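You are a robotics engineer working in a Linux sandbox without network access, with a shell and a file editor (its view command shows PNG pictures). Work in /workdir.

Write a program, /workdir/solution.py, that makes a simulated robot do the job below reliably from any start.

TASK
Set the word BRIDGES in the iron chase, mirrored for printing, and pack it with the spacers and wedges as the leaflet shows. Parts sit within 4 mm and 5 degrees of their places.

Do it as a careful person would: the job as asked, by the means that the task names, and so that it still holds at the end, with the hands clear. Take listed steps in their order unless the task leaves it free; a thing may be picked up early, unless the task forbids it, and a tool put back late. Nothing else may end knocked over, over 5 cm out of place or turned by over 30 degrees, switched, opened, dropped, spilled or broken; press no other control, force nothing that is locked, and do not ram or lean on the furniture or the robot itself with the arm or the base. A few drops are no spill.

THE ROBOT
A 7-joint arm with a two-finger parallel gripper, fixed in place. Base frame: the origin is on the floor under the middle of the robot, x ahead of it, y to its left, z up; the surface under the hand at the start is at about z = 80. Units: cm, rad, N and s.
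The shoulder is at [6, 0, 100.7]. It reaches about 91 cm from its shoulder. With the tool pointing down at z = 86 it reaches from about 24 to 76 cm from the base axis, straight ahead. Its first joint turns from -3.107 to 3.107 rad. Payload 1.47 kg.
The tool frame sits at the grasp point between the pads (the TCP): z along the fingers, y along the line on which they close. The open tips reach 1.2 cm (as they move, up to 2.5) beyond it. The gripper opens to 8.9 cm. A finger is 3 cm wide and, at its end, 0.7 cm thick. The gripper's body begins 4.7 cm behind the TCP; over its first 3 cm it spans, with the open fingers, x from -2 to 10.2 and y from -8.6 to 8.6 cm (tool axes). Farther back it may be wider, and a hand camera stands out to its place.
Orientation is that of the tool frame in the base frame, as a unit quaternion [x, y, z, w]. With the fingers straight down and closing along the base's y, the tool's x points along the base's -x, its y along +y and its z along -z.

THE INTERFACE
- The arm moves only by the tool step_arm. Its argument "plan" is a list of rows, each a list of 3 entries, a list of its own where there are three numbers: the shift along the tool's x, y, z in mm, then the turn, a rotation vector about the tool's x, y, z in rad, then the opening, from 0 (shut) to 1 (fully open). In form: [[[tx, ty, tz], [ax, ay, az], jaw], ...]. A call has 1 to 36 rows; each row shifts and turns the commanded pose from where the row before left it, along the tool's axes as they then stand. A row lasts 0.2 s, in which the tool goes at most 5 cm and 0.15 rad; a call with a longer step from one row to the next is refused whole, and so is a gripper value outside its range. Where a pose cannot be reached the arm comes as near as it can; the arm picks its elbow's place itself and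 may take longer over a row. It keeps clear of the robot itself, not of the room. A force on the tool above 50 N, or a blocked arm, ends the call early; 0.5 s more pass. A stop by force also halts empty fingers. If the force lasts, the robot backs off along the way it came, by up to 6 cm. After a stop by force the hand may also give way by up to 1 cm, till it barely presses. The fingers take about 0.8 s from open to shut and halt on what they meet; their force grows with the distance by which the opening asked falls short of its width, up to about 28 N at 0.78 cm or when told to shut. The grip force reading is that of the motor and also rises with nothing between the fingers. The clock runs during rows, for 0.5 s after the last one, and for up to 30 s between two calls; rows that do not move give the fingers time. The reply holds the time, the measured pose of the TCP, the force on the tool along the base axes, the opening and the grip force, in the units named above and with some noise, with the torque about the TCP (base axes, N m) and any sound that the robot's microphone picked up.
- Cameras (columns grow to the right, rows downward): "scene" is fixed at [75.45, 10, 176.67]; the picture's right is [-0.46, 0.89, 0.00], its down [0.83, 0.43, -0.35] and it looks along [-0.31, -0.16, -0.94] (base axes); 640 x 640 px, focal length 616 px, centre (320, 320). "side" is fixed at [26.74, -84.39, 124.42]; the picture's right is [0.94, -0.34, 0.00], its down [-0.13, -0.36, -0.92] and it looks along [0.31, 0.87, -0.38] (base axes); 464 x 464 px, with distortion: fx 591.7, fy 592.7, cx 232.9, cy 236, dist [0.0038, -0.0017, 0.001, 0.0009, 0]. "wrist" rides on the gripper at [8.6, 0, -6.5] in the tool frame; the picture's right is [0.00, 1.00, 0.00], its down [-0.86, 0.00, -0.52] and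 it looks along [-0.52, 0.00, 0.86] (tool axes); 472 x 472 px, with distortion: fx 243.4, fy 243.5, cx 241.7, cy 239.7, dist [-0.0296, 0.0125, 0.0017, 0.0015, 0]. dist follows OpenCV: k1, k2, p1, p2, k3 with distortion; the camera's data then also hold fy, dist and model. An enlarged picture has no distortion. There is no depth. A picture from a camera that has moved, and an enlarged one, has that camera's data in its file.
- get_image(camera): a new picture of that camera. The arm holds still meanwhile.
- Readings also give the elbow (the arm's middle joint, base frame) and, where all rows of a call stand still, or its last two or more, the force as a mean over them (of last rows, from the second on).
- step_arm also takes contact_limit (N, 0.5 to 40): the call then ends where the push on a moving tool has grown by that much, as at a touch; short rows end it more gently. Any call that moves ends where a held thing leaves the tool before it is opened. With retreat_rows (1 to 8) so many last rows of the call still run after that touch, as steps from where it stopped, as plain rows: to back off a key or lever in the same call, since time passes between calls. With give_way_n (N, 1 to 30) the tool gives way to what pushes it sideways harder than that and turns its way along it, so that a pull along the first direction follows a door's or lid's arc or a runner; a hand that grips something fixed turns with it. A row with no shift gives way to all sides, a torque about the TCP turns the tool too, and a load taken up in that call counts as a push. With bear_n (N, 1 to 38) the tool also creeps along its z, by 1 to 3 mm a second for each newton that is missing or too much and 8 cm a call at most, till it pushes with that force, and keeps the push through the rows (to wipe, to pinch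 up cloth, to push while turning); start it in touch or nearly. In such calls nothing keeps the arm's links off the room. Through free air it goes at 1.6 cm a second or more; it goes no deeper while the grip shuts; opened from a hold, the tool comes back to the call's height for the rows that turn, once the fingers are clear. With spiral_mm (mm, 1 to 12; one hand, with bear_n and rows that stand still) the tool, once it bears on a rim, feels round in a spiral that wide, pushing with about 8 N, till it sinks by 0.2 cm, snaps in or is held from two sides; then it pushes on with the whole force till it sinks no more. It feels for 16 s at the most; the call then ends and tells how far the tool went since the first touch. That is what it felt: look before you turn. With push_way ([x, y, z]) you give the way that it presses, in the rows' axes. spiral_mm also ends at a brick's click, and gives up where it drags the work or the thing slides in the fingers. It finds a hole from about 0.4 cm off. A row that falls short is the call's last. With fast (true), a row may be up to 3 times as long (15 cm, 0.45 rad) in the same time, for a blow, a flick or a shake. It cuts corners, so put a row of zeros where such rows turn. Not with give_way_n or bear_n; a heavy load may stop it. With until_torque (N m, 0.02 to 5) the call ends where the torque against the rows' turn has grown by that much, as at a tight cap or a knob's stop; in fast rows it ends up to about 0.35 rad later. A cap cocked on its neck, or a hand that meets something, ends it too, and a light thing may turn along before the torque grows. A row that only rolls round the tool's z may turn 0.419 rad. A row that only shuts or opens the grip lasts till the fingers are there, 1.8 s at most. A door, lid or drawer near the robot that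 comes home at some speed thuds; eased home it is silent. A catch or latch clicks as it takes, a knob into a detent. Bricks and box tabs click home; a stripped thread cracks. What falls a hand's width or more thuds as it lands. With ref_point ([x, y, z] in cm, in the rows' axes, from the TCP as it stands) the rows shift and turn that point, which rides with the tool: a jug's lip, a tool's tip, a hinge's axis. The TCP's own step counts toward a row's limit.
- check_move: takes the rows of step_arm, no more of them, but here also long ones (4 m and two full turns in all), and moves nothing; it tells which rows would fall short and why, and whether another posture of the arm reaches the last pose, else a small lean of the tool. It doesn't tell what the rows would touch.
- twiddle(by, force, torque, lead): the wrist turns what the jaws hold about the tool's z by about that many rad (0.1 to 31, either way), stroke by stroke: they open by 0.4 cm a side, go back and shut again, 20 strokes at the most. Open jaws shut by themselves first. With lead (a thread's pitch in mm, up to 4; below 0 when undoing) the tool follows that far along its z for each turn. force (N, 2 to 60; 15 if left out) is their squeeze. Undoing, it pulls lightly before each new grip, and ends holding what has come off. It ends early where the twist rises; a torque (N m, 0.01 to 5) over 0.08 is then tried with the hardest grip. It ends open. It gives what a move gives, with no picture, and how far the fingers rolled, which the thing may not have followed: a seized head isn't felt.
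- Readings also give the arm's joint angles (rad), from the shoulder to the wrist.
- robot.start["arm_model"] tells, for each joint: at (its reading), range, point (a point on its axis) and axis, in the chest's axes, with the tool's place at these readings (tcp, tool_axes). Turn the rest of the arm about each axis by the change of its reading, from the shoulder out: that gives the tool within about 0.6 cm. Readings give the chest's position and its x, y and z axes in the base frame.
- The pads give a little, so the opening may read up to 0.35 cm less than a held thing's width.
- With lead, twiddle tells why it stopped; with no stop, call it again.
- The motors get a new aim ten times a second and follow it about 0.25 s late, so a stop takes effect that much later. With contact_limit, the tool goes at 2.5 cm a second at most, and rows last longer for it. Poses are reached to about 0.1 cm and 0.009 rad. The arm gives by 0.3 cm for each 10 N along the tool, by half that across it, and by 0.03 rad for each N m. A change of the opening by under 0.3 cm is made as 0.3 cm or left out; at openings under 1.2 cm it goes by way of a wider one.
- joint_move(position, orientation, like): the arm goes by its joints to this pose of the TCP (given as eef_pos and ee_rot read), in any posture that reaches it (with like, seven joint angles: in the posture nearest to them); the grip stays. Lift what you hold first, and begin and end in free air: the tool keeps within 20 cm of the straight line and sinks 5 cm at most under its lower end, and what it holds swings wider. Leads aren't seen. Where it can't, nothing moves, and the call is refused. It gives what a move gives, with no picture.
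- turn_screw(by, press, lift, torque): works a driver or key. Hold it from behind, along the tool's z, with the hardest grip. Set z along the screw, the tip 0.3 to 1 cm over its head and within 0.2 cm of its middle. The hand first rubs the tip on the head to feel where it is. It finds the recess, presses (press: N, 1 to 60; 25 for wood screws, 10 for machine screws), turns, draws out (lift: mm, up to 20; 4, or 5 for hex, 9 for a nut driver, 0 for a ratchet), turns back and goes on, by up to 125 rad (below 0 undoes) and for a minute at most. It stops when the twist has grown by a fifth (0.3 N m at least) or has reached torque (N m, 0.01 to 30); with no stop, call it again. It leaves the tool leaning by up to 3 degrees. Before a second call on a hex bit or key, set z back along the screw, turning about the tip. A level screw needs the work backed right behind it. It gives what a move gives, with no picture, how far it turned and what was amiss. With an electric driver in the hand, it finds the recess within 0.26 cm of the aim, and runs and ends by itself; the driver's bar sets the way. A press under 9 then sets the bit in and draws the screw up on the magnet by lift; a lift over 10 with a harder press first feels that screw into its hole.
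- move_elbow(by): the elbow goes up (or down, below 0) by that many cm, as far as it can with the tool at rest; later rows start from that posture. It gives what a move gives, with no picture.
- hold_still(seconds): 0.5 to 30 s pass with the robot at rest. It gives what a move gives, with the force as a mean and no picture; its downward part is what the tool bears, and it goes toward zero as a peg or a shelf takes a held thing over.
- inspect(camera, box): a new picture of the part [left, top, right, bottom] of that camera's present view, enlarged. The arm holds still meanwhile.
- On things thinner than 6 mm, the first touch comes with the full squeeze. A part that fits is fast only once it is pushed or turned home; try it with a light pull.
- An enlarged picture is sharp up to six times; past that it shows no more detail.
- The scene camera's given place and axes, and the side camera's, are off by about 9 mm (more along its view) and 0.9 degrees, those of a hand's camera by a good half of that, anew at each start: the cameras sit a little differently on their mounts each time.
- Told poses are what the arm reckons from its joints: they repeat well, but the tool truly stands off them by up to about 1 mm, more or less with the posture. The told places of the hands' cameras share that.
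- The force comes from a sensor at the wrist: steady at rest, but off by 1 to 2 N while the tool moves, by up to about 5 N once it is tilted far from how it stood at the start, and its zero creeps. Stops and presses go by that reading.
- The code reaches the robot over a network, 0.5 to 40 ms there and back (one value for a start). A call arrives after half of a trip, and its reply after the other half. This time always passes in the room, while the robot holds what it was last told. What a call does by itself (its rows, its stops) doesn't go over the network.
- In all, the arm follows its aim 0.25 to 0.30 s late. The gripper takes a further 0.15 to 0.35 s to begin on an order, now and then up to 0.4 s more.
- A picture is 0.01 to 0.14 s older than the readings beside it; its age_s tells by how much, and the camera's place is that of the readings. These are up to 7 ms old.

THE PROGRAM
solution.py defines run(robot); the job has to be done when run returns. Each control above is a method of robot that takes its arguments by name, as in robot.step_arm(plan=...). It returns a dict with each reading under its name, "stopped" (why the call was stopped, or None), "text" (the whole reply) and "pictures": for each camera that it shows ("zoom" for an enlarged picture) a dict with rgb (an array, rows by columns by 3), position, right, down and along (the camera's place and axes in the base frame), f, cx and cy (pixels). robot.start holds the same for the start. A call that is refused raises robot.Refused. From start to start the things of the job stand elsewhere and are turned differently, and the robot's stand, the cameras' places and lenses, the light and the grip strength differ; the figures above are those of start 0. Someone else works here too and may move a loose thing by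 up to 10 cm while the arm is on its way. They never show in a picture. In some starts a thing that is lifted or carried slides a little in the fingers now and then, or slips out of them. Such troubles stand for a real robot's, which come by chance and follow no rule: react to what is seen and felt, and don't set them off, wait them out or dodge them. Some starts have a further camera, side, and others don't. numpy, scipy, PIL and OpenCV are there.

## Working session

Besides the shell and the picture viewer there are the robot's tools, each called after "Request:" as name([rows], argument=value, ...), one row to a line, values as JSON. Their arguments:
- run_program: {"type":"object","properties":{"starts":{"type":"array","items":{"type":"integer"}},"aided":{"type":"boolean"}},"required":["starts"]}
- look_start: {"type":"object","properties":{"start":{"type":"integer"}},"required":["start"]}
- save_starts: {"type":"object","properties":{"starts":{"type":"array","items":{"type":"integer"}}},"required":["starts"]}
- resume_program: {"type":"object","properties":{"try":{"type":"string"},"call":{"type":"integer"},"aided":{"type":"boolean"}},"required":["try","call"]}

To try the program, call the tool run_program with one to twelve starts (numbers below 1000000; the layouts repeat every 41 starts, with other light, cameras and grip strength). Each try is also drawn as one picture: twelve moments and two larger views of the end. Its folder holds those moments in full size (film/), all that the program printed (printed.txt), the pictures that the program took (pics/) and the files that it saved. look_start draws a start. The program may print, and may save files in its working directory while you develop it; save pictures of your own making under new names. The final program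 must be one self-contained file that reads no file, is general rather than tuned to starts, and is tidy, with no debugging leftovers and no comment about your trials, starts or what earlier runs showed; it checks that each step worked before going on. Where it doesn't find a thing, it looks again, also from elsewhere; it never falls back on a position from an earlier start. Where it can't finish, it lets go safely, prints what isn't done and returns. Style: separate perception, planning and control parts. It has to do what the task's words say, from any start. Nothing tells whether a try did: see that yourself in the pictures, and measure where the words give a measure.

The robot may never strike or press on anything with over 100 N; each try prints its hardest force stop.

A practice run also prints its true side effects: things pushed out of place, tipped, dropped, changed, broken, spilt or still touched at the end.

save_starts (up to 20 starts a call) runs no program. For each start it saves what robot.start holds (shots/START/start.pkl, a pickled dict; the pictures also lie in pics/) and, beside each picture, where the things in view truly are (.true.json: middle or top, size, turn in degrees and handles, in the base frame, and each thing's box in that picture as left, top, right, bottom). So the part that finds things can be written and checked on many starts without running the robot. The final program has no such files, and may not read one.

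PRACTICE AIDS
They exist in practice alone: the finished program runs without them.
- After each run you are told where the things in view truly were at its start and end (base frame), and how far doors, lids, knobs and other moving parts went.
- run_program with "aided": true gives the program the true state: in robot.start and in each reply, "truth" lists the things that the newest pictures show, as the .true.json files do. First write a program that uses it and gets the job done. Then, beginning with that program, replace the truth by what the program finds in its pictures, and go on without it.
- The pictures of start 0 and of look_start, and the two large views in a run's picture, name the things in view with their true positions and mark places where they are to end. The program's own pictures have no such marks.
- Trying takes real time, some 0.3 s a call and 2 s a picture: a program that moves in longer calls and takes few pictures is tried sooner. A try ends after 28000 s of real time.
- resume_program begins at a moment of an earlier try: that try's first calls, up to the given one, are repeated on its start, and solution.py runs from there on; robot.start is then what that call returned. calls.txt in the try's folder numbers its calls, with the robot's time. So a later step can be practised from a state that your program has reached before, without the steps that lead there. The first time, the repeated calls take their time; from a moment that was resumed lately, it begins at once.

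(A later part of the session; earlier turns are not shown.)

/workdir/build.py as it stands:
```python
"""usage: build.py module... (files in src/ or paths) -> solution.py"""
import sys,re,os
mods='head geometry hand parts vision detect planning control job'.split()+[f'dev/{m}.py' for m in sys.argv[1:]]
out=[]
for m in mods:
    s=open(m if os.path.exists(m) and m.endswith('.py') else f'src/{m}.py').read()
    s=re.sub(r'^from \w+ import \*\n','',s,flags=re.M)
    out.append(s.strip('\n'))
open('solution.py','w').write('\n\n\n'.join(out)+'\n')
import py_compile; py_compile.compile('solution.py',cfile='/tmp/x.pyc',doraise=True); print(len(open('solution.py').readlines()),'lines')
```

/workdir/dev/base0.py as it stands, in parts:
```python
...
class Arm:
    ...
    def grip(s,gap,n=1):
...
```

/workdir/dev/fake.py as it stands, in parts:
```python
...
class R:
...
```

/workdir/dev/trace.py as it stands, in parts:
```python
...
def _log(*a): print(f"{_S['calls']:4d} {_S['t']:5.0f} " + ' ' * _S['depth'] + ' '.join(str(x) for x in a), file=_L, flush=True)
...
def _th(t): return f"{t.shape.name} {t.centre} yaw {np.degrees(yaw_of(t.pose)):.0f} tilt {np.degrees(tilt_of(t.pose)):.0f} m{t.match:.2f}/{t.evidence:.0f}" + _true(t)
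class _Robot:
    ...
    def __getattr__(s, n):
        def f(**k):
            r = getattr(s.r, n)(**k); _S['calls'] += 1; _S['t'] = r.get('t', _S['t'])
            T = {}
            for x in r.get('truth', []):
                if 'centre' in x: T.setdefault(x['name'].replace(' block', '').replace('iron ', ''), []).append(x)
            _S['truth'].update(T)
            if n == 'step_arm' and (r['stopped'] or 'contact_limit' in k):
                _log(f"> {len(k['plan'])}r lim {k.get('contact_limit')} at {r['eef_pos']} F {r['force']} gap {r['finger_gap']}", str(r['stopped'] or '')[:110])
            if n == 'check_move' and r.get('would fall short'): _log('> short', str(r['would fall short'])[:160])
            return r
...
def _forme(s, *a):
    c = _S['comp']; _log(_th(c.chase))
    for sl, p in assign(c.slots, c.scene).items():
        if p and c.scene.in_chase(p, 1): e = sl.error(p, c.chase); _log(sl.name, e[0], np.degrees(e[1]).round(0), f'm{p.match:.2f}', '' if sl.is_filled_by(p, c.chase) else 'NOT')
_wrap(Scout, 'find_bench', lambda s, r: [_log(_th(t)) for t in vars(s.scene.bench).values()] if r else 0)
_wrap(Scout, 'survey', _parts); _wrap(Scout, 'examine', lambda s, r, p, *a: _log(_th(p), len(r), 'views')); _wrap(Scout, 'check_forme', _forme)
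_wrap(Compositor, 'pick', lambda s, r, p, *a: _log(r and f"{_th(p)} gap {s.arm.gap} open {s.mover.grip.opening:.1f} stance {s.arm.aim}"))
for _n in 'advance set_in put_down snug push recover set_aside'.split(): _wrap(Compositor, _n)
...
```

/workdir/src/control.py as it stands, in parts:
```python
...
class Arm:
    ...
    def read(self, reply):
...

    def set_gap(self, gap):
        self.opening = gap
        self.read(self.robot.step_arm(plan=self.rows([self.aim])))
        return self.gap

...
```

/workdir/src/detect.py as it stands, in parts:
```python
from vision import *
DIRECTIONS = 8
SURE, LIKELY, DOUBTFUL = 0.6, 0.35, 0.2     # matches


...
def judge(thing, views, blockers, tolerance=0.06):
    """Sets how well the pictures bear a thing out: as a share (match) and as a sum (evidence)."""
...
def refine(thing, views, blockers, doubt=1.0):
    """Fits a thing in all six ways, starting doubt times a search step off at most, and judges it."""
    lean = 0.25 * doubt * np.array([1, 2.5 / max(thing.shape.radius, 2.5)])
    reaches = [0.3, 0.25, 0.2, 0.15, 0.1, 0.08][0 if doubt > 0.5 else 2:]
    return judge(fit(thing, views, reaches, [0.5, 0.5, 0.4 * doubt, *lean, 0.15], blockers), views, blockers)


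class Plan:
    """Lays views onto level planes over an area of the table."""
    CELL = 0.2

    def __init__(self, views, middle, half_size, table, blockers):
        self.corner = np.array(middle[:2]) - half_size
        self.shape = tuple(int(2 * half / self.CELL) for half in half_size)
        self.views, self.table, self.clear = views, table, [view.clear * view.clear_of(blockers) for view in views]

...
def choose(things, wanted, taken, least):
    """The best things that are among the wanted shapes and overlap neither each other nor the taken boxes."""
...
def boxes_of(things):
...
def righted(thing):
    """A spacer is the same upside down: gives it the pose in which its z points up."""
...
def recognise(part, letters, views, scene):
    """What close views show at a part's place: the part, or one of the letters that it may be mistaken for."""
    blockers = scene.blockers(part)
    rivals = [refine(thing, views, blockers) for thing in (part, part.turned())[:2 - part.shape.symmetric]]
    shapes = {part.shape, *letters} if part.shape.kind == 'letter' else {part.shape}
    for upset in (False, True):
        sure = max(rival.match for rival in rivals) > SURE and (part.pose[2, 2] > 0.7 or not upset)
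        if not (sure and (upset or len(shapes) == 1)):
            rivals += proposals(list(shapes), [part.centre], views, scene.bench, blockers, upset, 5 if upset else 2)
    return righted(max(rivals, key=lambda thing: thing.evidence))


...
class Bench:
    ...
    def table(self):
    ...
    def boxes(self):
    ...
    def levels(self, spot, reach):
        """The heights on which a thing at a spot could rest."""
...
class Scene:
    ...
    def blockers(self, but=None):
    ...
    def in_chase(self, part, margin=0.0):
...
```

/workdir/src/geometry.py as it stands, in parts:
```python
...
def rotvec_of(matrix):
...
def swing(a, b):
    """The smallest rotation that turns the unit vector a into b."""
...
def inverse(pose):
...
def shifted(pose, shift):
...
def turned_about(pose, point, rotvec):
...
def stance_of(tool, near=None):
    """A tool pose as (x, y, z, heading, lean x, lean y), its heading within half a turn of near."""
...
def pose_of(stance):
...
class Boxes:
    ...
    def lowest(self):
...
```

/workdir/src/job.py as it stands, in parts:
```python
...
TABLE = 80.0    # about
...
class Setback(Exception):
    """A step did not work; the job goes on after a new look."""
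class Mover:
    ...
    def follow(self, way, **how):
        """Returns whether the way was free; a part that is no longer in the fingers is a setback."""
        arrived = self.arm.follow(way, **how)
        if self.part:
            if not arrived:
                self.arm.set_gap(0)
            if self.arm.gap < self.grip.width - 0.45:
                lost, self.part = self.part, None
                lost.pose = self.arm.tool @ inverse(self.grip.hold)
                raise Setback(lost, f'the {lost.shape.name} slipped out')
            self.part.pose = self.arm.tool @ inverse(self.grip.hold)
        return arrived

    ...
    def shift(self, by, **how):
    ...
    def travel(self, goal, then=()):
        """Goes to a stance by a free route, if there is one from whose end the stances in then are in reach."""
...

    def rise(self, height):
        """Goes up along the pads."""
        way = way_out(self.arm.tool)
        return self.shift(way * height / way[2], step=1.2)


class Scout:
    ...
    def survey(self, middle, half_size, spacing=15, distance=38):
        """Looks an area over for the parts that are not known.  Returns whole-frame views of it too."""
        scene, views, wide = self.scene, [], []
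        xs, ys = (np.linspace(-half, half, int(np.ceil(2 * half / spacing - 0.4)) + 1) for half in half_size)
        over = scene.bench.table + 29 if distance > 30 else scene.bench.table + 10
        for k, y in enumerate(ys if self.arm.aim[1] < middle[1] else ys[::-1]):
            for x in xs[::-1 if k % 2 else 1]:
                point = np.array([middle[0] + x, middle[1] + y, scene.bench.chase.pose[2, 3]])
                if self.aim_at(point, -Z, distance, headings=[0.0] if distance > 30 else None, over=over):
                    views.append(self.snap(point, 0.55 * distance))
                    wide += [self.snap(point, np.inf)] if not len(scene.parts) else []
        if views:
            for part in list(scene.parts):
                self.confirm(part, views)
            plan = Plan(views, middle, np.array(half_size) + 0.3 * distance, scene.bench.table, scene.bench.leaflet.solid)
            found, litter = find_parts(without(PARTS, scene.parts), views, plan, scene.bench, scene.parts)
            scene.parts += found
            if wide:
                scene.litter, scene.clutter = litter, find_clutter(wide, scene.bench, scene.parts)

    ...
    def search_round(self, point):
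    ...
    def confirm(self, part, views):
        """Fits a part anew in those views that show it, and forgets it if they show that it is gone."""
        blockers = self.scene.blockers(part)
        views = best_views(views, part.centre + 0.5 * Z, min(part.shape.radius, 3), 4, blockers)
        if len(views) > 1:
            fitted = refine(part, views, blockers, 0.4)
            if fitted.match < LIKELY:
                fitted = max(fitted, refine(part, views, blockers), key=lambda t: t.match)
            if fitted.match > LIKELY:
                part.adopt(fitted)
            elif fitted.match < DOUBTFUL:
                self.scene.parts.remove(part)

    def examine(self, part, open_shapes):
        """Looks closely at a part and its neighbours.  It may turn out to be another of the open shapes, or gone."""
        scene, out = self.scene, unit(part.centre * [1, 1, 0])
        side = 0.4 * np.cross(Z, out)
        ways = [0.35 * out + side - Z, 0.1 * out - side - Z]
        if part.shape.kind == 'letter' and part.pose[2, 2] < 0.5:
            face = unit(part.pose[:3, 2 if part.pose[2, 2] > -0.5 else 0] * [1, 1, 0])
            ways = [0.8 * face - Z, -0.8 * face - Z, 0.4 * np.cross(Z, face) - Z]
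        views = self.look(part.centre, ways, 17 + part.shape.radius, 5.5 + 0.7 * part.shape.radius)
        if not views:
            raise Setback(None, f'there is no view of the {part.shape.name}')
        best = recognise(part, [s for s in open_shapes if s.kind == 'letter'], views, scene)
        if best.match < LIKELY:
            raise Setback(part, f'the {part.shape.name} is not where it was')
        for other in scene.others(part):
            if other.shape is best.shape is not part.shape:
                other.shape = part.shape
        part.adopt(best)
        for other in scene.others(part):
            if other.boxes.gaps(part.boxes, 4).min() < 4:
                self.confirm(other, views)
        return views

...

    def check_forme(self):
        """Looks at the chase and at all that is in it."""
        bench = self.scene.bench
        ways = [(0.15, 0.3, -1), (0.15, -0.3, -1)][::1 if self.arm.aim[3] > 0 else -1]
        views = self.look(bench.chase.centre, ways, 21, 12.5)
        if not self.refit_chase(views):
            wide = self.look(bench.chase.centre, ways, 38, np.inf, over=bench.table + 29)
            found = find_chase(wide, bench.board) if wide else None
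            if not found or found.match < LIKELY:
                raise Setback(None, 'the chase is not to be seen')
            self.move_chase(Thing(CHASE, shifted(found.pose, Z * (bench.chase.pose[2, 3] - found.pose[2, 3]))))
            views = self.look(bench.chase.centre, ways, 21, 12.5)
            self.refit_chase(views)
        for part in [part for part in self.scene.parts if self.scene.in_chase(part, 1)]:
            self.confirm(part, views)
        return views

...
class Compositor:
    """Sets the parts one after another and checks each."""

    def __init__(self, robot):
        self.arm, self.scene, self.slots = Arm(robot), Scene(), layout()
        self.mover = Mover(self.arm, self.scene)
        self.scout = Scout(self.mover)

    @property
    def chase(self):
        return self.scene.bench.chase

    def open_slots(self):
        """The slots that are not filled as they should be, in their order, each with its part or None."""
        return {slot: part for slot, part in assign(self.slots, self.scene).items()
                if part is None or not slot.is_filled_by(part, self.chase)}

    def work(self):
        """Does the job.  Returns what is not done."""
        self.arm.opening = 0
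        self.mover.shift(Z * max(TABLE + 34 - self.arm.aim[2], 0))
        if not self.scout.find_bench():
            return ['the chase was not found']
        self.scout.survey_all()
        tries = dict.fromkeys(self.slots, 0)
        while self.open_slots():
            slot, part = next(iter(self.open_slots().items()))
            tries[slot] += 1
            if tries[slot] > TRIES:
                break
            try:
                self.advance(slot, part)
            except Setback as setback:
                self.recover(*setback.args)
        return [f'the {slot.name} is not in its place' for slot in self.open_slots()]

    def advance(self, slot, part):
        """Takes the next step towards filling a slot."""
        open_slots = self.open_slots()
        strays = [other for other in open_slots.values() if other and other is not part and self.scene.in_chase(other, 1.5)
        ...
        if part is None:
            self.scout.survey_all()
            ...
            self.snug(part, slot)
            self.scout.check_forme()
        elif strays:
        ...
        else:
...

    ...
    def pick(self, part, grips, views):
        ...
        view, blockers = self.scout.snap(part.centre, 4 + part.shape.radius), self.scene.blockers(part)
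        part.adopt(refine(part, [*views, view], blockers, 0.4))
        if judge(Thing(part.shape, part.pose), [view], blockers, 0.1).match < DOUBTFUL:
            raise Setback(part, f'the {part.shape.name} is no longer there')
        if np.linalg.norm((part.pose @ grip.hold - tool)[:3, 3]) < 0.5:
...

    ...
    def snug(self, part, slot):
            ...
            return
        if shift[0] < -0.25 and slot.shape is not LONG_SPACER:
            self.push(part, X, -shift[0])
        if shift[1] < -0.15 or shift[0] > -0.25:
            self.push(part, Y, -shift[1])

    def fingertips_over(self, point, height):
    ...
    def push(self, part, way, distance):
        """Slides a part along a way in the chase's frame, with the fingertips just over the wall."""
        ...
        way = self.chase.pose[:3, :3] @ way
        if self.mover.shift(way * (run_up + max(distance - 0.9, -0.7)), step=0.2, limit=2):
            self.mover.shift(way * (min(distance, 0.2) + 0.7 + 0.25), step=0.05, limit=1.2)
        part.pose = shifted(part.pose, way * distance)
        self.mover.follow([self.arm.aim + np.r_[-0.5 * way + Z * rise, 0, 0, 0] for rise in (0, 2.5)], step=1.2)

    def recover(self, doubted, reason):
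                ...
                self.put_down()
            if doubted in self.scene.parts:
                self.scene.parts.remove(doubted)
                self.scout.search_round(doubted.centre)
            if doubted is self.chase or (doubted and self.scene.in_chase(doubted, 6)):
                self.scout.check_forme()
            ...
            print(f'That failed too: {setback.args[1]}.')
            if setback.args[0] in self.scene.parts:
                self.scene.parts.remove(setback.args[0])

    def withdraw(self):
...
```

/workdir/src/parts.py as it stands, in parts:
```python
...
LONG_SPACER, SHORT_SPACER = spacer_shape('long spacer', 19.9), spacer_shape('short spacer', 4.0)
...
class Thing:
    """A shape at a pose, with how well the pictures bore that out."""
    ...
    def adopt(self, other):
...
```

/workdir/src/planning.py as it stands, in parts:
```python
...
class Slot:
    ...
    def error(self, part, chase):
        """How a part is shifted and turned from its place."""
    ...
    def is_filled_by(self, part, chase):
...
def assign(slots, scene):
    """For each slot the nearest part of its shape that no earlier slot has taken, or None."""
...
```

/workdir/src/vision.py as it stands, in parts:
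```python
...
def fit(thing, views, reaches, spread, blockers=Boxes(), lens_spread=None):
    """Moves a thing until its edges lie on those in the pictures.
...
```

```bash
cd /workdir && python3 - <<'E'
p='/workdir/src/detect.py'; s=open(p).read()
s=s.replace('''class Plan:''','''def levelled(thing, views, blockers, bench, doubt):
    """A thing that lies nearly flat, fitted as lying quite flat on what is under it; else None."""
    axis = np.argmax(np.abs(thing.pose[2, :3]))
    up = thing.pose[:3, axis] * np.sign(thing.pose[2, axis])
    flat = Thing(thing.shape, turned_about(thing.pose, thing.centre, rotvec_of(swing(up, Z))))
    sink = min((flat.boxes.lowest() - level for level in bench.levels(thing.centre, thing.shape.radius)), key=abs)
    if up[2] < 0.98 or abs(sink) > 0.6:
        return None
    flat.pose = shifted(flat.pose, -Z * sink)
    spread = np.r_[np.where(np.arange(3) == axis, 0.04, 0.5), np.where(np.arange(3) == axis, 0.15, 0)]
    return judge(fit(flat, views, REACHES[0 if doubt > 0.5 else 2:], spread, blockers), views, blockers)


def track(thing, views, blockers, bench, doubt=0.4):
    """Fits a thing anew.  It is taken to lie flat unless the views speak against that."""
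    free = refine(thing, views, blockers, doubt)
    flats = [levelled(start, views, blockers, bench, doubt) for start in (thing, free)]
    return max([free, *filter(None, flats)], key=lambda t: t.match - 0.06 * (t is free))


class Plan:''')
s=s.replace('''    reaches = [0.3, 0.25, 0.2, 0.15, 0.1, 0.08][0 if doubt > 0.5 else 2:]
''','''    reaches = REACHES[0 if doubt > 0.5 else 2:]
''')
s=s.replace("DIRECTIONS = 8\n","DIRECTIONS = 8\nREACHES = [0.3, 0.25, 0.2, 0.15, 0.1, 0.08]\n")
s=s.replace("    return righted(max(rivals, key=lambda thing: thing.evidence))","    return righted(track(max(rivals, key=lambda thing: thing.evidence), views, blockers, scene.bench))")
open(p,'w').write(s)

p='/workdir/src/control.py'; s=open(p).read()
s=s.replace('''    def set_gap(''','''    @property
    def wound_up(self):
        """Whether the shoulder has drifted far round from the way to the hand."""
        return abs(self.reply['joint angles'][0] - np.arctan2(self.tool[1, 3], self.tool[0, 3])) > 1.3

    def unwind(self, stance):
        """Goes by the joints to a stance, with the elbow straight over the way to the hand."""
        tool, azimuth = pose_of(stance), float(np.arctan2(stance[1], stance[0]))
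        try:
            self.read(self.robot.joint_move(position=tool[:3, 3].tolist(),
                                            orientation=Rotation.from_matrix(tool[:3, :3]).as_quat().tolist(),
                                            like=[azimuth, 0.0, 0.0, 1.5, 0.0, 1.5, azimuth - float(stance[3])]))
        except self.robot.Refused:
            return
        self.aim = stance_of(self.tool, stance[3])

    def set_gap(''')
open(p,'w').write(s)

p='/workdir/src/job.py'; s=open(p).read()
s=s.replace('''    def rise(self''','''    def unwind(self):
        """Takes the arm's plain posture, high over the near part of the table."""
        hub = np.array([40, 0, TABLE + 36, 0, 0, 0])
        if self.travel(hub):
            self.arm.unwind(hub)

    def rise(self''')
s=s.replace('''        self.mover.shift(Z * max(TABLE + 34 - self.arm.aim[2], 0))
''','''        self.mover.shift(Z * max(TABLE + 34 - self.arm.aim[2], 0))
        self.mover.unwind()
''')
s=s.replace('''            try:
                self.advance(slot, part)''','''            try:
                if self.arm.wound_up:
                    self.mover.unwind()
                self.advance(slot, part)''')
s=s.replace('''            fitted = refine(part, views, blockers, 0.4)
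            if fitted.match < LIKELY:
                fitted = max(fitted, refine(part, views, blockers), key=lambda t: t.match)
''','''            fitted = track(part, views, blockers, self.scene.bench)
            if fitted.match < SURE:
                fitted = max(fitted, track(part, views, blockers, self.scene.bench, 1), key=lambda t: t.match)
''')
s=s.replace("part.adopt(refine(part, [*views, view], blockers, 0.4))","part.adopt(track(part, [*views, view], blockers, self.scene.bench))")
s=s.replace("ways = [(0.15, 0.3, -1), (0.15, -0.3, -1)][::1 if self.arm.aim[3] > 0 else -1]","side = np.sign(self.arm.aim[3])\n        ways = [(0.5, -0.25 * side, -1), (0.03, 0.25 * side, -1)]")
s=s.replace('''    def check_forme(self):
        """Looks at the chase and at all that is in it."""''','''    def check_forme(self, slots):
        """Looks at the chase and at all that is in it, and into the slots of parts that are not known."""''')
s=s.replace('''            self.confirm(part, views)
        return views

    def check_hold''','''            self.confirm(part, views)
        for slot in [slot for slot, part in assign(slots, self.scene).items() if part is None]:
            guess = track(Thing(slot.shape, bench.chase.pose @ slot.place), views, self.scene.blockers(), bench, 1)
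            self.scene.parts += choose([guess], [slot.shape], boxes_of(self.scene.parts), SURE)

    def check_hold''')
s=s.replace("self.scout.check_forme()","self.scout.check_forme(self.slots)")
s=s.replace('''            if doubted in self.scene.parts:
                self.scene.parts.remove(doubted)
                self.scout.search_round(doubted.centre)
''','''            if doubted and doubted is not self.chase:
                self.scout.search_round(doubted.centre)
''')
s=s.replace('''            if setback.args[0] in self.scene.parts:
                self.scene.parts.remove(setback.args[0])
''','')
s=s.replace('''                lost.pose = self.arm.tool @ inverse(self.grip.hold)
''','''                lost.pose = self.arm.tool @ inverse(self.grip.hold)
                self.scene.parts.remove(lost)
''')
s=s.replace('''            raise Setback(part, f'the {part.shape.name} is not where it was')''','''            scene.parts.remove(part)
            raise Setback(part, f'the {part.shape.name} is not where it was')''')
s=s.replace('''            raise Setback(part, f'the {part.shape.name} is no longer there')''','''            self.scene.parts.remove(part)
            raise Setback(part, f'the {part.shape.name} is no longer there')''')
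s=s.replace('''        if shift[0] < -0.25 and slot.shape is not LONG_SPACER:
            self.push(part, X, -shift[0])
        if shift[1] < -0.15 or shift[0] > -0.25:
            self.push(part, Y, -shift[1])
''','''        sideways = shift[0] < -0.2 and slot.shape is not LONG_SPACER
        if shift[1] < -0.15 or not sideways:
            self.push(part, Y, 0.25 - shift[1])
        elif sideways:
            self.push(part, X, -shift[0])
''')
s=s.replace('''        if self.mover.shift(way * (run_up + max(distance - 0.9, -0.7)), step=0.2, limit=2):
            self.mover.shift(way * (min(distance, 0.2) + 0.7 + 0.25), step=0.05, limit=1.2)
        part.pose = shifted(part.pose, way * distance)
''','''        if self.mover.shift(way * (run_up + distance - 1.1), step=0.2, limit=2):
            self.mover.shift(way * 1.1, step=0.05, limit=1.2)
''')
s=s.replace('''            self.push(part, Y, 0.25 - shift[1])
        elif sideways:
            self.push(part, X, -shift[0])
''','''            self.push(part, Y, 0.25 - shift[1])
            part.pose = shifted(self.chase.pose @ slot.place, self.chase.pose[:3, 0] * shift[0])
        else:
            self.push(part, X, -shift[0])
            part.pose = shifted(part.pose, -self.chase.pose[:3, 0] * shift[0])
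''')
open(p,'w').write(s)
p='/workdir/dev/trace.py'; s=open(p).read()
s=s.replace("            if n == 'check_move'","            if 'joint angles' in r: _S['q'] = np.round(r['joint angles'], 1)\n            if n == 'joint_move': _log('joint_move', _S['q'])\n            if n == 'check_move'")
s=s.replace("""f"{_th(p)} gap {s.arm.gap} open {s.mover.grip.opening:.1f} stance {s.arm.aim}\"""","""f"gap {s.arm.gap} open {s.mover.grip.opening:.1f} stance {s.arm.aim} q {_S['q']}\"""")
s=s.replace("""        if p and c.scene.in_chase(p, 1): e = sl.error(p, c.chase); _log(sl.name, e[0], np.degrees(e[1]).round(0), f'm{p.match:.2f}', '' if sl.is_filled_by(p, c.chase) else 'NOT')""","""        if p and c.scene.in_chase(p, 1):
            e = sl.error(p, c.chase); ok = sl.is_filled_by(p, c.chase)
            o.append(f"{sl.name.replace('letter ', '')} {e[0][0]:.2f},{e[0][1]:.2f}" + (f",z{e[0][2]:.2f}" if abs(e[0][2]) > .1 else '') + (f" {np.degrees(e[1]).round(0)}" if np.linalg.norm(e[1]) > .025 else '') + (f' m{p.match:.2f}' if p.match < .65 else '') + ('' if ok else ' NOT'))
    _log('FORME', ' | '.join(o))""").replace("c = _S['comp']; _log(_th(c.chase))","c = _S['comp']; o = []")
open(p,'w').write(s)
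E
python3 build.py trace; python3 dev/fake.py 2>&1 | tail -3
```

```text
2020 lines
12 [ 62.66  30.06 114.53  -0.    -0.    -0.42]
14 [ 42.   0. 108.  -0.   0.  -0.]
Not done: the chase was not found.
```

Request:
run_program(starts=[17,0,13,2], aided=true)

```text
start 17: the program ran to its end; ended at 858 s after 627 calls; force stops 0; side effects: none; picture: runs/013_start17/film.png
truly, at the start (base frame, cm): long spacer middle [55.6, -32.8, 82.3], turned -90.0 degrees; letter b block middle [40.1, 16.9, 82.7], turned -132.0 degrees; letter r block middle [61.1, 22.9, 81.9], turned -117.0 degrees; letter i block middle [52.8, 11.2, 82.7], turned 9.0 degrees; letter d block middle [44.6, 27.4, 81.9], turned 43.0 degrees; letter g block middle [40.4, 10.0, 82.7], turned 61.0 degrees; letter e block middle [52.4, 21.9, 82.7], turned -95.0 degrees; letter s block middle [43.5, -36.8, 82.7], turned 40.0 degrees; short spacer middle [45.9, -24.3, 82.3], turned -122.0 degrees; long spacer middle [50.9, -32.8, 82.3], turned -90.0 degrees; short wedge middle [42.5, -1.6, 83.4], turned -90.0 degrees; long wedge middle [42.5, -14.1, 83.4], turned -90.0 degrees; iron chase middle [52.3, -9.1, 82.1], turned -90.0 degrees; typesetting board middle [49.1, -9.1, 80.7], turned -90.0 degrees; printing forme leaflet middle [69.4, -10.5, 93.3], turned -90.0 degrees
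truly, at the end (base frame, cm): long spacer middle [55.8, -9.1, 82.7], turned -90.0 degrees; letter b block middle [53.1, -17.8, 83.1], turned -90.0 degrees; letter r block middle [53.1, -15.1, 83.1], turned -90.0 degrees; letter i block middle [53.1, -13.1, 83.1], turned -90.0 degrees; letter d block middle [53.1, -11.1, 83.1], turned -90.0 degrees; letter g block middle [53.1, -8.2, 83.1], turned -90.0 degrees; letter e block middle [53.1, -5.6, 83.1], turned -90.0 degrees; letter s block middle [53.1, -3.3, 83.1], turned 90.0 degrees; short spacer middle [53.1, -1.4, 82.7], turned -180.0 degrees; long spacer middle [50.4, -9.1, 82.7], turned -89.0 degrees; short wedge middle [52.9, 0.1, 83.8], turned -180.0 degrees; long wedge middle [48.9, -9.0, 83.8], turned -90.0 degrees; iron chase middle [52.3, -9.1, 82.1], turned -90.0 degrees; typesetting board middle [49.1, -9.1, 80.7], turned -90.0 degrees; printing forme leaflet middle [69.4, -10.5, 93.3], turned -90.0 degrees; loan card middle [53.0, 30.0, 80.1], turned -180.0 degrees
truly, parts that move: label printer print key slides from 0 (shut) to 3 (open) mm: -0 at the start, -0 to -0 on the way, -0 at the end; booklet stapler lever turns from 0 (shut) to 48 (open) degrees: -0 at the start, -0 to -0 on the way, -0 at the end
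BRIDGES is set and packed.
calls 627 t 857.8 cpu 70

start 0: the program ran to its end; ended at 1102 s after 855 calls; force stops 0; side effects: none; picture: runs/013_start0/film.png
truly, at the start (base frame, cm): long spacer middle [60.6, -32.8, 82.3], turned -90.0 degrees; letter b block middle [49.6, 14.4, 82.7], turned -86.0 degrees; letter r block middle [67.2, 19.2, 81.2], turned 167.0 degrees; letter i block middle [56.9, 6.6, 82.7], turned 81.0 degrees; letter d block middle [41.6, 24.5, 81.2], turned 109.0 degrees; letter g block middle [49.6, 7.9, 82.7], turned -87.0 degrees; letter e block middle [58.2, 24.3, 82.7], turned 71.0 degrees; letter s block middle [45.1, -36.8, 82.7], turned -126.0 degrees; short spacer middle [49.0, -23.5, 82.3], turned 108.0 degrees; long spacer middle [55.9, -32.8, 82.3], turned -90.0 degrees; short wedge middle [47.5, -1.6, 83.4], turned -90.0 degrees; long wedge middle [47.5, -14.1, 83.4], turned -90.0 degrees; iron chase middle [57.3, -9.1, 82.1], turned -90.0 degrees; typesetting board middle [54.1, -9.1, 80.7], turned -90.0 degrees; printing forme leaflet middle [74.4, -10.5, 93.3], turned -90.0 degrees; loan card middle [58.0, 30.0, 80.1], turned -180.0 degrees
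truly, at the end (base frame, cm): long spacer middle [60.8, -9.1, 82.7], turned -90.0 degrees; letter b block middle [58.0, -17.8, 83.1], turned -90.0 degrees; letter r block middle [58.1, -15.1, 83.1], turned -90.0 degrees; letter i block middle [58.1, -13.1, 83.1], turned 90.0 degrees; letter d block middle [58.1, -11.1, 83.1], turned -90.0 degrees; letter g block middle [58.1, -8.2, 83.1], turned -90.0 degrees; letter e block middle [58.1, -5.6, 83.1], turned -91.0 degrees; letter s block middle [58.1, -3.3, 83.1], turned -90.0 degrees; short spacer middle [58.1, -1.4, 82.7], turned -180.0 degrees; long spacer middle [50.9, 13.4, 82.1], turned -120.0 degrees; short wedge middle [47.5, -1.6, 83.4], turned -90.0 degrees; long wedge middle [47.5, -14.1, 83.4], turned -90.0 degrees; typesetting board middle [54.1, -9.1, 80.7], turned -90.0 degrees; iron chase middle [57.3, -9.1, 82.1], turned -90.0 degrees; printing forme leaflet middle [74.4, -10.5, 93.3], turned -90.0 degrees; loan card middle [58.0, 30.0, 80.1], turned -180.0 degrees
truly, parts that move: label printer print key slides from 0 (shut) to 3 (open) mm: -0 at the start, -0 to -0 on the way, -0 at the end; embossing press lever turns from 0 (shut) to 48 (open) degrees: -0 at the start, -0 to -0 on the way, -0 at the end
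Looking again: the letter B slipped out.
Looking again: the long spacer slipped out.
Looking again: the letter I cannot be taken.
Looking again: the short spacer has slid in the fingers.
Not done: the near spacer is not in its place; the long wedge is not in its place; the short wedge is not in its place.
calls 855 t 1101.7 cpu 78

start 13: the program ran to its end; ended at 1038 s after 768 calls; force stops 0; side effects: none; picture: runs/013_start13/film.png
truly, at the start (base frame, cm): long spacer middle [60.6, -27.8, 82.3], turned -90.0 degrees; letter b block middle [46.0, 23.7, 82.7], turned 73.0 degrees; letter r block middle [58.2, 21.0, 82.7], turned 78.0 degrees; letter i block middle [58.6, 12.9, 82.7], turned -88.0 degrees; letter d block middle [41.3, 29.5, 81.4], turned 27.0 degrees; letter g block middle [49.6, 12.9, 82.7], turned -87.0 degrees; letter e block middle [68.4, 21.9, 81.2], turned -93.0 degrees; letter s block middle [46.5, -35.2, 82.7], turned -33.0 degrees; short spacer middle [48.9, -20.7, 82.3], turned -15.0 degrees; long spacer middle [55.9, -27.8, 82.3], turned -90.0 degrees; short wedge middle [47.6, 7.3, 83.4], turned -65.0 degrees; long wedge middle [47.5, -9.1, 83.4], turned -90.0 degrees; typesetting board middle [54.1, -4.1, 80.7], turned -90.0 degrees; iron chase middle [57.3, -4.1, 82.1], turned -90.0 degrees
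truly, at the end (base frame, cm): long spacer middle [60.8, -4.1, 82.7], turned -90.0 degrees; letter b block middle [58.1, -12.8, 83.1], turned -90.0 degrees; letter r block middle [58.1, -10.1, 83.1], turned -90.0 degrees; letter i block middle [58.1, -8.1, 83.1], turned -90.0 degrees; letter d block middle [58.1, -6.1, 83.1], turned -90.0 degrees; letter g block middle [58.1, -3.2, 83.1], turned -90.0 degrees; letter e block middle [58.1, -0.6, 83.1], turned -90.0 degrees; letter s block middle [58.1, 1.7, 83.1], turned -90.0 degrees; short spacer middle [58.1, 3.7, 82.7], turned 0.0 degrees; long spacer middle [55.5, -4.1, 82.7], turned -90.0 degrees; short wedge middle [58.2, 5.2, 83.8], turned 0.0 degrees; long wedge middle [54.0, -4.2, 83.8], turned -90.0 degrees; typesetting board middle [54.1, -4.1, 80.7], turned -90.0 degrees; iron chase middle [57.3, -4.1, 82.1], turned -90.0 degrees; printing forme leaflet middle [74.4, -5.5, 93.3], turned -90.0 degrees
truly, parts that move: label printer print key slides from 0 (shut) to 3 (open) mm: -0 at the start, -0 to -0 on the way, -0 at the end; eyelet press lever turns from 0 (shut) to 48 (open) degrees: -0 at the start, -0 to -0 on the way, -0 at the end; booklet stapler lever turns from 0 (shut) to 48 (open) degrees: -0 at the start, -0 to -0 on the way, -0 at the end
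Looking again: the letter R is no longer there.
Looking again: the short spacer has slid in the fingers.
Looking again: the fingers met something beside the long spacer.
Looking again: the fingers met something beside the letter B.
BRIDGES is set and packed.
calls 768 t 1037.7 cpu 86

start 2: the program ran to its end; ended at 1027 s after 789 calls; force stops 0; side effects: none; picture: runs/013_start2/film.png
truly, at the start (base frame, cm): long spacer middle [65.6, -27.8, 82.3], turned -90.0 degrees; letter b block middle [52.2, 24.1, 82.7], turned -50.0 degrees; letter r block middle [58.2, 27.8, 82.7], turned 137.0 degrees; letter i block middle [60.5, 15.9, 82.7], turned -170.0 degrees; letter d block middle [47.8, 29.4, 81.9], turned 86.0 degrees; letter g block middle [50.1, 14.0, 82.7], turned 96.0 degrees; letter e block middle [72.2, 23.2, 81.2], turned -63.0 degrees; letter s block middle [50.9, -36.6, 82.7], turned 34.0 degrees; short spacer middle [55.3, -27.8, 82.3], turned -128.0 degrees; long spacer middle [60.9, -27.8, 82.3], turned -90.0 degrees; short wedge middle [54.4, -21.6, 83.4], turned 163.0 degrees; long wedge middle [52.5, -9.1, 83.4], turned -90.0 degrees; typesetting board middle [59.1, -4.1, 80.7], turned -90.0 degrees; iron chase middle [62.3, -4.1, 82.1], turned -90.0 degrees
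truly, at the end (base frame, cm): long spacer middle [65.8, -4.1, 82.7], turned -90.0 degrees; letter b block middle [63.1, -12.8, 83.1], turned -90.0 degrees; letter r block middle [63.1, -10.1, 83.1], turned -90.0 degrees; letter i block middle [63.1, -8.1, 83.1], turned -90.0 degrees; letter d block middle [63.1, -6.0, 83.1], turned -90.0 degrees; letter g block middle [63.1, -3.2, 83.1], turned -90.0 degrees; letter e block middle [63.1, -0.6, 83.1], turned -90.0 degrees; letter s block middle [63.1, 1.7, 83.1], turned 90.0 degrees; short spacer middle [63.1, 3.6, 82.7], turned 180.0 degrees; long spacer middle [60.4, -4.1, 82.7], turned -89.0 degrees; short wedge middle [62.9, 5.2, 83.8], turned -180.0 degrees; long wedge middle [58.9, -4.1, 83.8], turned -90.0 degrees; typesetting board middle [59.1, -4.1, 80.7], turned -90.0 degrees; iron chase middle [62.3, -4.1, 82.1], turned -90.0 degrees; printing forme leaflet middle [79.4, -5.5, 93.3], turned -90.0 degrees
truly, parts that move: label printer print key slides from 0 (shut) to 3 (open) mm: -0 at the start, -0 to -0 on the way, -0 at the end; embossing press lever turns from 0 (shut) to 48 (open) degrees: -0 at the start, -0 to -0 on the way, -0 at the end; tape lid turns from 0 (shut) to 105 (open) degrees: -0 at the start, -0 to -0 on the way, -0 at the end
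Looking again: the long spacer slipped out.
Looking again: the fingers met something beside the letter D.
Looking again: the fingers met something beside the letter D.
Looking again: the fingers met something beside the letter D.
Looking again: the fingers met something beside the letter D.
Looking again: the fingers met something beside the letter D.
Looking again: the fingers met something beside the long spacer.
Looking again: the long spacer cannot be taken.
BRIDGES is set and packed.
calls 789 t 1027.1 cpu 82
```

```bash
cd /workdir
cat > dev/ctx.sh <<'E'
#!/bin/bash
# ctx.sh run from to : trace lines between call numbers
awk -v a=$2 -v b=$3 '$1>=a && $1<=b' runs/$1/trace.txt | grep -v -E '^ *[0-9]+ +[0-9]+ +(letter .|long|short) .*m0\.[6-9].* tilt 0$|clutter' | sed -E 's/stopped in row ([0-9]+): the force on the tool changed.*/STOP \1/; s/ +/ /g' | cut -c1-${4:-170}
E
chmod +x dev/ctx.sh; for s in 17 0 13 2; do echo == $s; grep FORME runs/013_start$s/trace.txt | tail -1; grep -E 'SETBACK|joint_move|> short' runs/013_start$s/trace.txt | sed -E 's/ +/ /g' | uniq -f2 | cut -c1-140; done; dev/ctx.sh 013_start17 470 627
```

```text
== 17
 625   854   FORME far spacer 0.05,0.00 | B -0.01,0.02 | R 0.01,0.02 | I 0.05,0.03 | D 0.07,0.02 | G 0.04,0.02 | E 0.04,0.02 | S 0.06,0.02 | short spacer -0.03,0.04 | near spacer 0.07,-0.05 | long wedge -0.02,-0.03 | short wedge -0.03,-0.20 m0.58
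 4 8 joint_move [-0. -0.4 0. 1.9 0. 1.7 0. ]
 448 620 joint_move [-0. -0.4 0. 1.9 -0. 1.7 -0. ]
== 0
 649   831   FORME far spacer 0.02,0.04 | B 0.03,-0.14 | R 0.03,0.04 | I 0.04,0.04 | D 0.08,0.04 | G 0.07,0.01 | E 0.01,0.04 | S 0.00,0.04 | short spacer -0.03,0.04
 4 10 joint_move [-0. -0.4 0. 1.9 -0. 1.7 0. ]
 158 183 SETBACK the letter B slipped out
 331 400 joint_move [ 0. -0.4 -0. 1.9 0. 1.7 0. ]
 448 577 joint_move [-0. -0.4 0. 1.9 0. 1.7 0. ]
 466 598 SETBACK the long spacer slipped out
 500 629 SETBACK the letter I cannot be taken
 602 765 SETBACK the short spacer has slid in the fingers
 696 904 joint_move [ 0. -0.4 0. 1.9 -0. 1.7 0. ]
 743 972 joint_move [-0. -0.4 0. 1.9 0. 1.7 -0. ]
== 13
 766  1034   FORME far spacer 0.01,-0.00 | B -0.01,0.02 m0.62 | R -0.02,0.02 | I 0.02,0.03 | D 0.05,0.01 | G 0.06,0.01 | E 0.03,0.01 | S 0.02,0.01 | short spacer -0.01,-0.00 | near spacer 0.00,0.01 | long wedge 0.10,-0.01 | short wedge -0.08,0.05 m0.55
 4 8 joint_move [ 0. -0.4 -0. 1.9 -0. 1.7 0. ]
 182 236 joint_move [-0. -0.4 0. 1.9 0. 1.7 -0. ]
 192 249 SETBACK the letter R is no longer there
 258 328 joint_move [-0. -0.4 -0. 1.9 0. 1.7 -0. ]
 490 668 SETBACK the short spacer has slid in the fingers
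 654 889 joint_move [ 0. -0.4 0. 1.9 -0. 1.7 0. ]
 682 924 SETBACK the fingers met something beside the long spacer
 704 953 joint_move [ 0. -0.4 0. 1.9 -0. 1.7 0. ]
 732 988 SETBACK the fingers met something beside the letter B
 754 1019 joint_move [-0. -0.4 0. 1.9 0. 1.7 -0. ]
== 2
 787  1023   FORME far spacer 0.05,0.00 | B -0.01,0.02 | R -0.01,0.02 | I 0.03,0.03 | D 0.04,0.00 | G 0.01,0.03 | E 0.02,0.01 | S 0.04,0.02 | short spacer 0.04,0.06 | near spacer 0.03,-0.05 | long wedge 0.02,-0.05 | short wedge -0.06,-0.18 m0.46
 4 8 joint_move [ 0. -0.4 -0. 1.9 0. 1.7 0. ]
 118 139 SETBACK the long spacer slipped out
 414 530 joint_move [-0. -0.4 0. 1.9 0. 1.7 0. ]
 418 537 SETBACK the fingers met something beside the letter D
 521 674 joint_move [-0. -0.4 0. 1.9 0. 1.7 0. ]
 575 752 SETBACK the fingers met something beside the letter D
 749 987 SETBACK the fingers met something beside the long spacer
 762 999 SETBACK the long spacer cannot be taken
 471 652 > 7r lim 3 at [49.11, -9.1, 85.67] F [0.2, 0.3, 0.6] gap 1.29 
 473 655 snug long spacer near spacer
 473 655 push long spacer
 477 659 > 8r lim 3 at [46.72, -9.18, 85.53] F [0.6, 0.0, 0.1] gap 0.0 
 478 662 > 8r lim 2 at [48.12, -9.14, 85.48] F [0.2, -0.3, 0.1] gap 0.0 
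 479 667 > 23r lim 1.2 at [49.18, -9.17, 85.47] F [-0.1, -0.4, 0.1] gap 0.0 STOP 23
 480 669 check_forme
 486 674 chase True [0.04 0.05] 0.2 m0.89
 486 674 FORME far spacer 0.05,0.01 | B -0.03,0.00 | R 0.02,0.03 | I 0.06,0.04 | D 0.08,0.03 | G 0.04,0.03 | E 0.04,0.03 | S 0.06,0.03 | short spacer 0.02,0.05 | near spa
 486 674 advance long wedge long wedge
 486 674 examine long wedge
 492 680 long wedge [ 42.51 -14.09 83.39] yaw 90 tilt 0 m0.86/22 true-off [ 0.01 0.01 -0.01] yaw -90.0 tilt 0 2 views
 492 680 pick long wedge
 498 687 > 13r lim 4 at [42.52, -14.09, 86.55] F [0.1, -0.2, 0.3] gap 2.41 
 500 690 gap 1.2 open 2.4 stance [ 42.49 -14.1 89.55 1.57 -0. 0. ] q [-0.2 -0.2 -0.2 2.4 -0. 0.9 -1.9]
 500 690 set_in long wedge
 503 692 held [-0.04 -0. 0.01] [-0. 0.3 0. ] long wedge [49.01 -9.09 86.79] yaw -90 tilt 0 m0.78/10 true-off [ 0.01 -0.09 -0.01] yaw -90.0 tilt 0
 503 692 chase True [-0.01 -0.06] -0.1 m0.42
 505 696 > 11r lim 2.5 at [48.98, -9.03, 87.51] F [0.0, -0.3, -1.2] gap 1.2 
 506 698 > 15r lim 2.0 at [49.01, -9.05, 86.98] F [0.1, -0.6, 0.2] gap 1.2 STOP 10
 509 701 snug long wedge long wedge
 513 704 > 2r lim 7 at [48.99, -9.12, 88.65] F [0.2, 0.0, 0.3] gap 0.0 
 514 707 > 14r lim 6 at [49.06, -9.11, 88.2] F [0.4, -0.1, 0.5] gap 0.0 STOP 11
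 515 708 check_forme
 521 714 chase True [0.02 0.05] 0.1 m0.87
 521 714 FORME far spacer 0.05,0.00 | B -0.03,0.00 | R 0.01,0.03 | I 0.05,0.03 | D 0.07,0.02 | G 0.05,0.02 | E 0.05,0.02 | S 0.06,0.02 | short spacer 0.02,0.05 | near spa
 521 714 advance short wedge short wedge
 521 714 examine short wedge
 527 720 short wedge [42.49 -1.59 83.43] yaw 90 tilt 0 m0.75/11 true-off [-0.01 0.01 0.03] yaw -90.0 tilt 0 2 views
 527 720 pick short wedge
 533 730 > 13r lim 4 at [42.47, -1.51, 86.62] F [-0.2, -0.2, 0.1] gap 3.81 
 535 732 gap 2.6 open 3.8 stance [42.48 -1.57 89.61 -0. -0. -0. ] q [-0.4 -0.3 0.4 2.5 0.1 0.9 -0.1]
 535 732 set_in short wedge
 538 737 held [-0.01 0. -0. ] [-0. -0.1 -0. ] short wedge [53.18 0.16 87.13] yaw -0 tilt 12 m0.63/6 true-off [-0.02 0.06 -0.07] yaw 180.0 tilt 12
 538 737 chase True [0.02 0.01] -0.1 m0.80
 540 740 > 8r lim 2.5 at [52.55, 0.2, 88.56] F [0.2, -0.4, -0.6] gap 2.6 
 541 741 > 2r lim 2 at [52.54, 0.2, 88.52] F [0.4, -0.4, -0.6] gap 2.6 
 542 744 > 14r lim 1.3 at [51.84, 0.12, 88.54] F [1.2, -0.8, -0.4] gap 2.6 STOP 14
 544 750 > 22r lim 3 at [52.83, 0.14, 88.23] F [0.5, -0.5, -1.1] gap 2.6 
 545 751 > 4r lim 3.0 at [52.86, 0.15, 87.51] F [0.3, -0.2, -0.8] gap 2.6 
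 546 753 > 14r lim 2.0 at [52.86, 0.15, 87.02] F [0.5, -0.3, 0.2] gap 2.6 STOP 9
 549 756 snug short wedge short wedge
 553 760 > 2r lim 7 at [52.88, 0.11, 88.69] F [0.1, -0.3, -0.3] gap 0.0 
 554 762 > 14r lim 6 at [52.91, 0.13, 88.24] F [-0.3, -0.1, 0.7] gap 0.0 STOP 11
 555 764 check_forme
 561 769 chase True [-0.03 0. ] 0.3 m0.81
 561 769 FORME far spacer 0.05,0.00 | B -0.01,0.02 | R -0.00,0.02 | I 0.03,0.03 | D 0.06,0.02 | G 0.02,0.03 | E 0.02,0.03 | S 0.05,0.03 | short spacer 0.02,0.05 | near sp
 561 769 advance short wedge short wedge
 561 769 examine short wedge
 567 776 short wedge [52.86 0.11 83.8 ] yaw 0 tilt 0 m0.64/8 true-off [-0.04 0.01 -0. ] yaw 180.0 tilt 0 2 views
 567 776 pick short wedge
 573 789 > 13r lim 4 at [52.87, 0.13, 87.04] F [0.1, -0.1, 0.0] gap 3.81 
 575 792 gap 2.6 open 3.8 stance [52.87 0.12 89.99 1.57 0. -0. ] q [-1.3 1.1 1.7 2.1 -1.1 1.5 -0.8]
 575 792 set_in short wedge
 578 793 held [-0.03 -0. -0.02] [-0. -0. 0.] short wedge [53.06 0.06 87.15] yaw 0 tilt 11 m0.70/7 true-off [ 0.06 -0.04 -0.05] yaw 180.0 tilt 11
 578 793 chase True [ 0.04 -0.05] 0.1 m0.74
 580 796 > 9r lim 2.5 at [52.54, 0.1, 88.5] F [0.4, -0.6, -0.5] gap 2.6 
 581 797 > 2r lim 2 at [52.55, 0.1, 88.52] F [0.5, -0.6, -0.5] gap 2.6 
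 582 801 > 14r lim 1.3 at [51.85, 0.12, 88.49] F [1.3, -0.7, -0.7] gap 2.6 STOP 14
 584 806 > 22r lim 3 at [52.89, 0.14, 88.19] F [0.1, -0.5, -0.8] gap 2.6 
 585 808 > 3r lim 3.0 at [52.86, 0.09, 87.57] F [0.5, -0.1, -0.6] gap 2.6 
 586 810 > 15r lim 2.0 at [52.86, 0.13, 87.06] F [0.3, -0.3, 0.5] gap 2.6 STOP 9
 589 813 snug short wedge short wedge
 593 816 > 2r lim 7 at [52.88, 0.12, 88.65] F [0.1, -0.1, 0.0] gap 0.0 
 594 819 > 14r lim 6 at [52.83, 0.13, 88.21] F [-0.1, -0.2, 0.8] gap 0.0 STOP 11
 595 820 check_forme
 601 825 chase True [-0.04 0.06] -0.2 m0.82
 601 825 FORME far spacer 0.06,-0.00 | B -0.01,0.02 | R 0.02,0.02 | I 0.07,0.03 | D 0.09,0.01 | G 0.05,0.02 | E 0.06,0.01 | S 0.08,0.01 | short spacer -0.03,0.04 | near s
 601 825 advance short wedge short wedge
 601 825 snug short wedge short wedge
 605 830 > 2r lim 7 at [52.89, 0.17, 88.66] F [0.0, -0.5, -0.1] gap 0.0 
 606 833 > 14r lim 6 at [52.91, 0.19, 88.22] F [0.0, -0.1, 0.2] gap 0.0 STOP 10
 607 834 check_forme
 613 839 chase True [-0.01 -0.02] -0.0 m0.82
 613 839 FORME far spacer 0.05,0.00 | B -0.01,0.02 | R 0.02,0.03 | I 0.05,0.04 | D 0.08,0.03 | G 0.06,0.02 | E 0.04,0.02 | S 0.06,0.02 | short spacer -0.03,0.04 | near sp
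 613 839 advance short wedge short wedge
 613 839 snug short wedge short wedge
 617 845 > 2r lim 7 at [52.92, 0.11, 88.66] F [0.2, -0.1, 0.0] gap 0.0 
 618 848 > 14r lim 6 at [52.94, 0.15, 88.26] F [0.2, -0.2, 0.2] gap 0.0 STOP 11
 619 849 check_forme
 625 854 chase True [-0.01 0.01] 0.0 m0.82
 625 854 FORME far spacer 0.05,0.00 | B -0.01,0.02 | R 0.01,0.02 | I 0.05,0.03 | D 0.07,0.02 | G 0.04,0.02 | E 0.04,0.02 | S 0.06,0.02 | short spacer -0.03,0.04 | near sp
```

```bash
cd /workdir && dev/ctx.sh 013_start0 148 215 150 | grep -v -E 'push|snug|> .*r lim'; echo ...; dev/ctx.sh 013_start0 452 612 210| grep -v -E 'push|snug|> .*r lim [0-9]|examine|check_forme|chase T'
```

```text
 155 180 gap 4.0 open 5.2 stance [49.52 14.83 88.16 1.64 -0. 0. ] q [-0.7 0.1 1. 2.2 -0.2 0.9 -1.2]
 155 180 set_in letter B
 158 183 SETBACK the letter B slipped out
 158 183 SETBACK the letter B slipped out
 158 183 recover letter B
 159 184 survey
 186 202 check_forme
 192 210 chase True [0.01 0.02] 0.0 m0.82
 192 210 FORME far spacer 0.03,0.05
 192 210 advance letter B letter B
 192 210 examine letter B
 198 216 letter B [50.56 11.68 82.71] yaw -95 tilt 0 m0.83/29 true-off [-0.04 -0.02 0.01] yaw -95.0 tilt 0 2 views
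 198 216 pick letter B
 206 228 gap 4.0 open 5.2 stance [50.59 12.1 88.1 1.48 0. 0. ] q [-1.5 -0.5 1.7 2.2 0.6 1. -1.6]
 206 228 set_in letter B
 209 231 held [-0.01 0. 0.01] [-0. 0.1 -0. ] letter B [ 56.82 -17.19 86.13] yaw -90 tilt 0 m0.68/16 true-off [-0.08 -0.09 0.13] yaw -90.0 tilt 0
 209 231 chase True [-0.02 0. ] -0.1 m0.89
...
 454 583 long spacer [60.72 -9.17 82.74] yaw -90 tilt 0 m0.92/16 true-off [-0.08 -0.07 0.04] yaw -90.0 tilt 0 2 views
 454 583 pick long spacer
 454 583 False
 454 583 set_aside
 454 583 pick long spacer
 454 583 False
 454 583 pick long spacer
 462 597 gap 1.33 open 2.5 stance [ 55.89 -32.77 87.65 -1.57 0. -0. ] q [-0.5 0.5 -0.1 1.6 0. 1. 1. ]
 462 597 put_down
 463 597 held [0.02 0. 0.01] [ 0. -0.1 -0. ] long spacer [ 55.94 -32.82 85.47] yaw 90 tilt 0 m0.91/9 true-off [-0.06 -0.02 1.87] yaw -90.0 tilt 5
 465 598 > 25r lim None at [55.95, -32.73, 88.27] F [-0.2, -0.1, 0.0] gap 0.0 stopped in row 1: the held thing left the tool; the commanded pose is now the measured one
 466 598 SETBACK the long spacer slipped out
 466 598 SETBACK the long spacer slipped out
 466 598 SETBACK the long spacer slipped out
 466 598 recover long spacer
 467 600 survey
 494 618 letter I [ 58.03 -13.46 83.12] yaw -90 tilt 9 m0.57/9 true-off [-0.07 -0.36 0.02] yaw 90.0 tilt 0
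 494 618 long spacer [ 53.93 -32.75 82.28] yaw 91 tilt 91 m0.81/22 true-off [-0.07 -0.05 0.18] yaw -89.0 tilt 90
 494 618 advance letter I letter I
 500 629 letter I [ 58.08 -13.15 83.12] yaw -90 tilt 0 m0.82/15 true-off [-0.02 -0.05 0.02] yaw 90.0 tilt 0 2 views
 500 629 pick letter I
 500 629 False
 500 629 set_aside
 500 629 pick letter I
 500 629 False
 500 629 SETBACK the letter I cannot be taken
 500 629 SETBACK the letter I cannot be taken
 500 629 recover letter I
 501 632 survey
 519 645 long spacer [ 53.93 -32.75 82.28] yaw 91 tilt 91 m0.81/22 true-off [-0.07 -0.05 0.18] yaw -89.0 tilt 90
 525 652 FORME far spacer 0.05,0.04 | B 0.01,-0.13 | R 0.01,0.04 | I 0.02,0.03 | D 0.07,0.03 | G 0.06,0.01 | E -0.00,0.03
 525 652 advance letter S letter S
 531 659 letter S [ 45.03 -36.81 82.7 ] yaw 54 tilt 0 m0.77/23 true-off [-0.07 -0.01 0. ] yaw -126.0 tilt 0 2 views
 531 659 pick letter S
 539 675 gap 4.0 open 5.2 stance [ 45.35 -36.36 88.15 0.94 0. 0. ] q [-1. 0.3 0.3 1.9 -0.1 0.9 -1.6]
 539 675 set_in letter S
 542 679 held [-0.04 -0. -0.04] [-0. 0.1 -0. ] letter S [56.82 -2.79 86.16] yaw -90 tilt 0 m0.62/13 true-off [ 0.02 -0.09 0.06] yaw -90.0 tilt 1
 563 710 FORME far spacer 0.04,0.04 | B 0.04,-0.14 | R 0.04,0.04 | I 0.05,0.05 | D 0.09,0.04 | G 0.08,0.01 | E 0.03,0.04 | S -0.05,0.05
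 563 710 advance short spacer short spacer
 569 716 short spacer [ 48.92 -23.5 82.35] yaw 108 tilt 0 m0.90/12 true-off [-0.08 -0. 0.05] yaw 108.0 tilt 0 2 views
 569 716 pick short spacer
 569 716 False
 569 716 set_aside
 569 716 pick short spacer
 577 731 gap 1.29 open 2.5 stance [ 48.92 -23.49 87.62 -1.26 -0. -0. ] q [-0.6 0.2 0.1 2.1 -0. 0.9 0.8]
 577 731 put_down
 578 731 held [-0.01 -0. -0. ] [ 0. -0. -0.] short spacer [ 48.91 -23.48 85.41] yaw 108 tilt 0 m0.87/5 true-off [-0.09 0.02 0.01] yaw 108.0 tilt 0
 585 743 advance short spacer short spacer
 591 749 short spacer [ 47.06 -26.59 82.35] yaw -180 tilt 0 m0.88/12 true-off [-0.04 0.01 0.05] yaw -180.0 tilt 0 2 views
 591 749 pick short spacer
 599 761 gap 4.0 open 5.2 stance [ 47.06 -25.48 88.05 1.57 -0. 0. ] q [-1.1 0.2 0.6 2.1 -0.1 0.9 -2. ]
 599 761 set_in short spacer
 602 765 held [-0.31 0. 0.25] [-0. 0.1 -0. ] short spacer [56.76 -1.14 85.5 ] yaw 0 tilt 0 m0.83/8 true-off [-0.04 -0.34 -0.2 ] yaw -180.0 tilt 0
 602 765 SETBACK the short spacer has slid in the fingers
 602 765 SETBACK the short spacer has slid in the fingers
 602 765 recover
 603 766 put_down
 604 766 held [-0. 0. 0.] [-0. 0. -0.] short spacer [56.77 -1.13 88.49] yaw 0 tilt 0 m0.71/7 true-off [-0.03 -0.33 -0.21] yaw -180.0 tilt 0
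 611 778 advance short spacer short spacer
```

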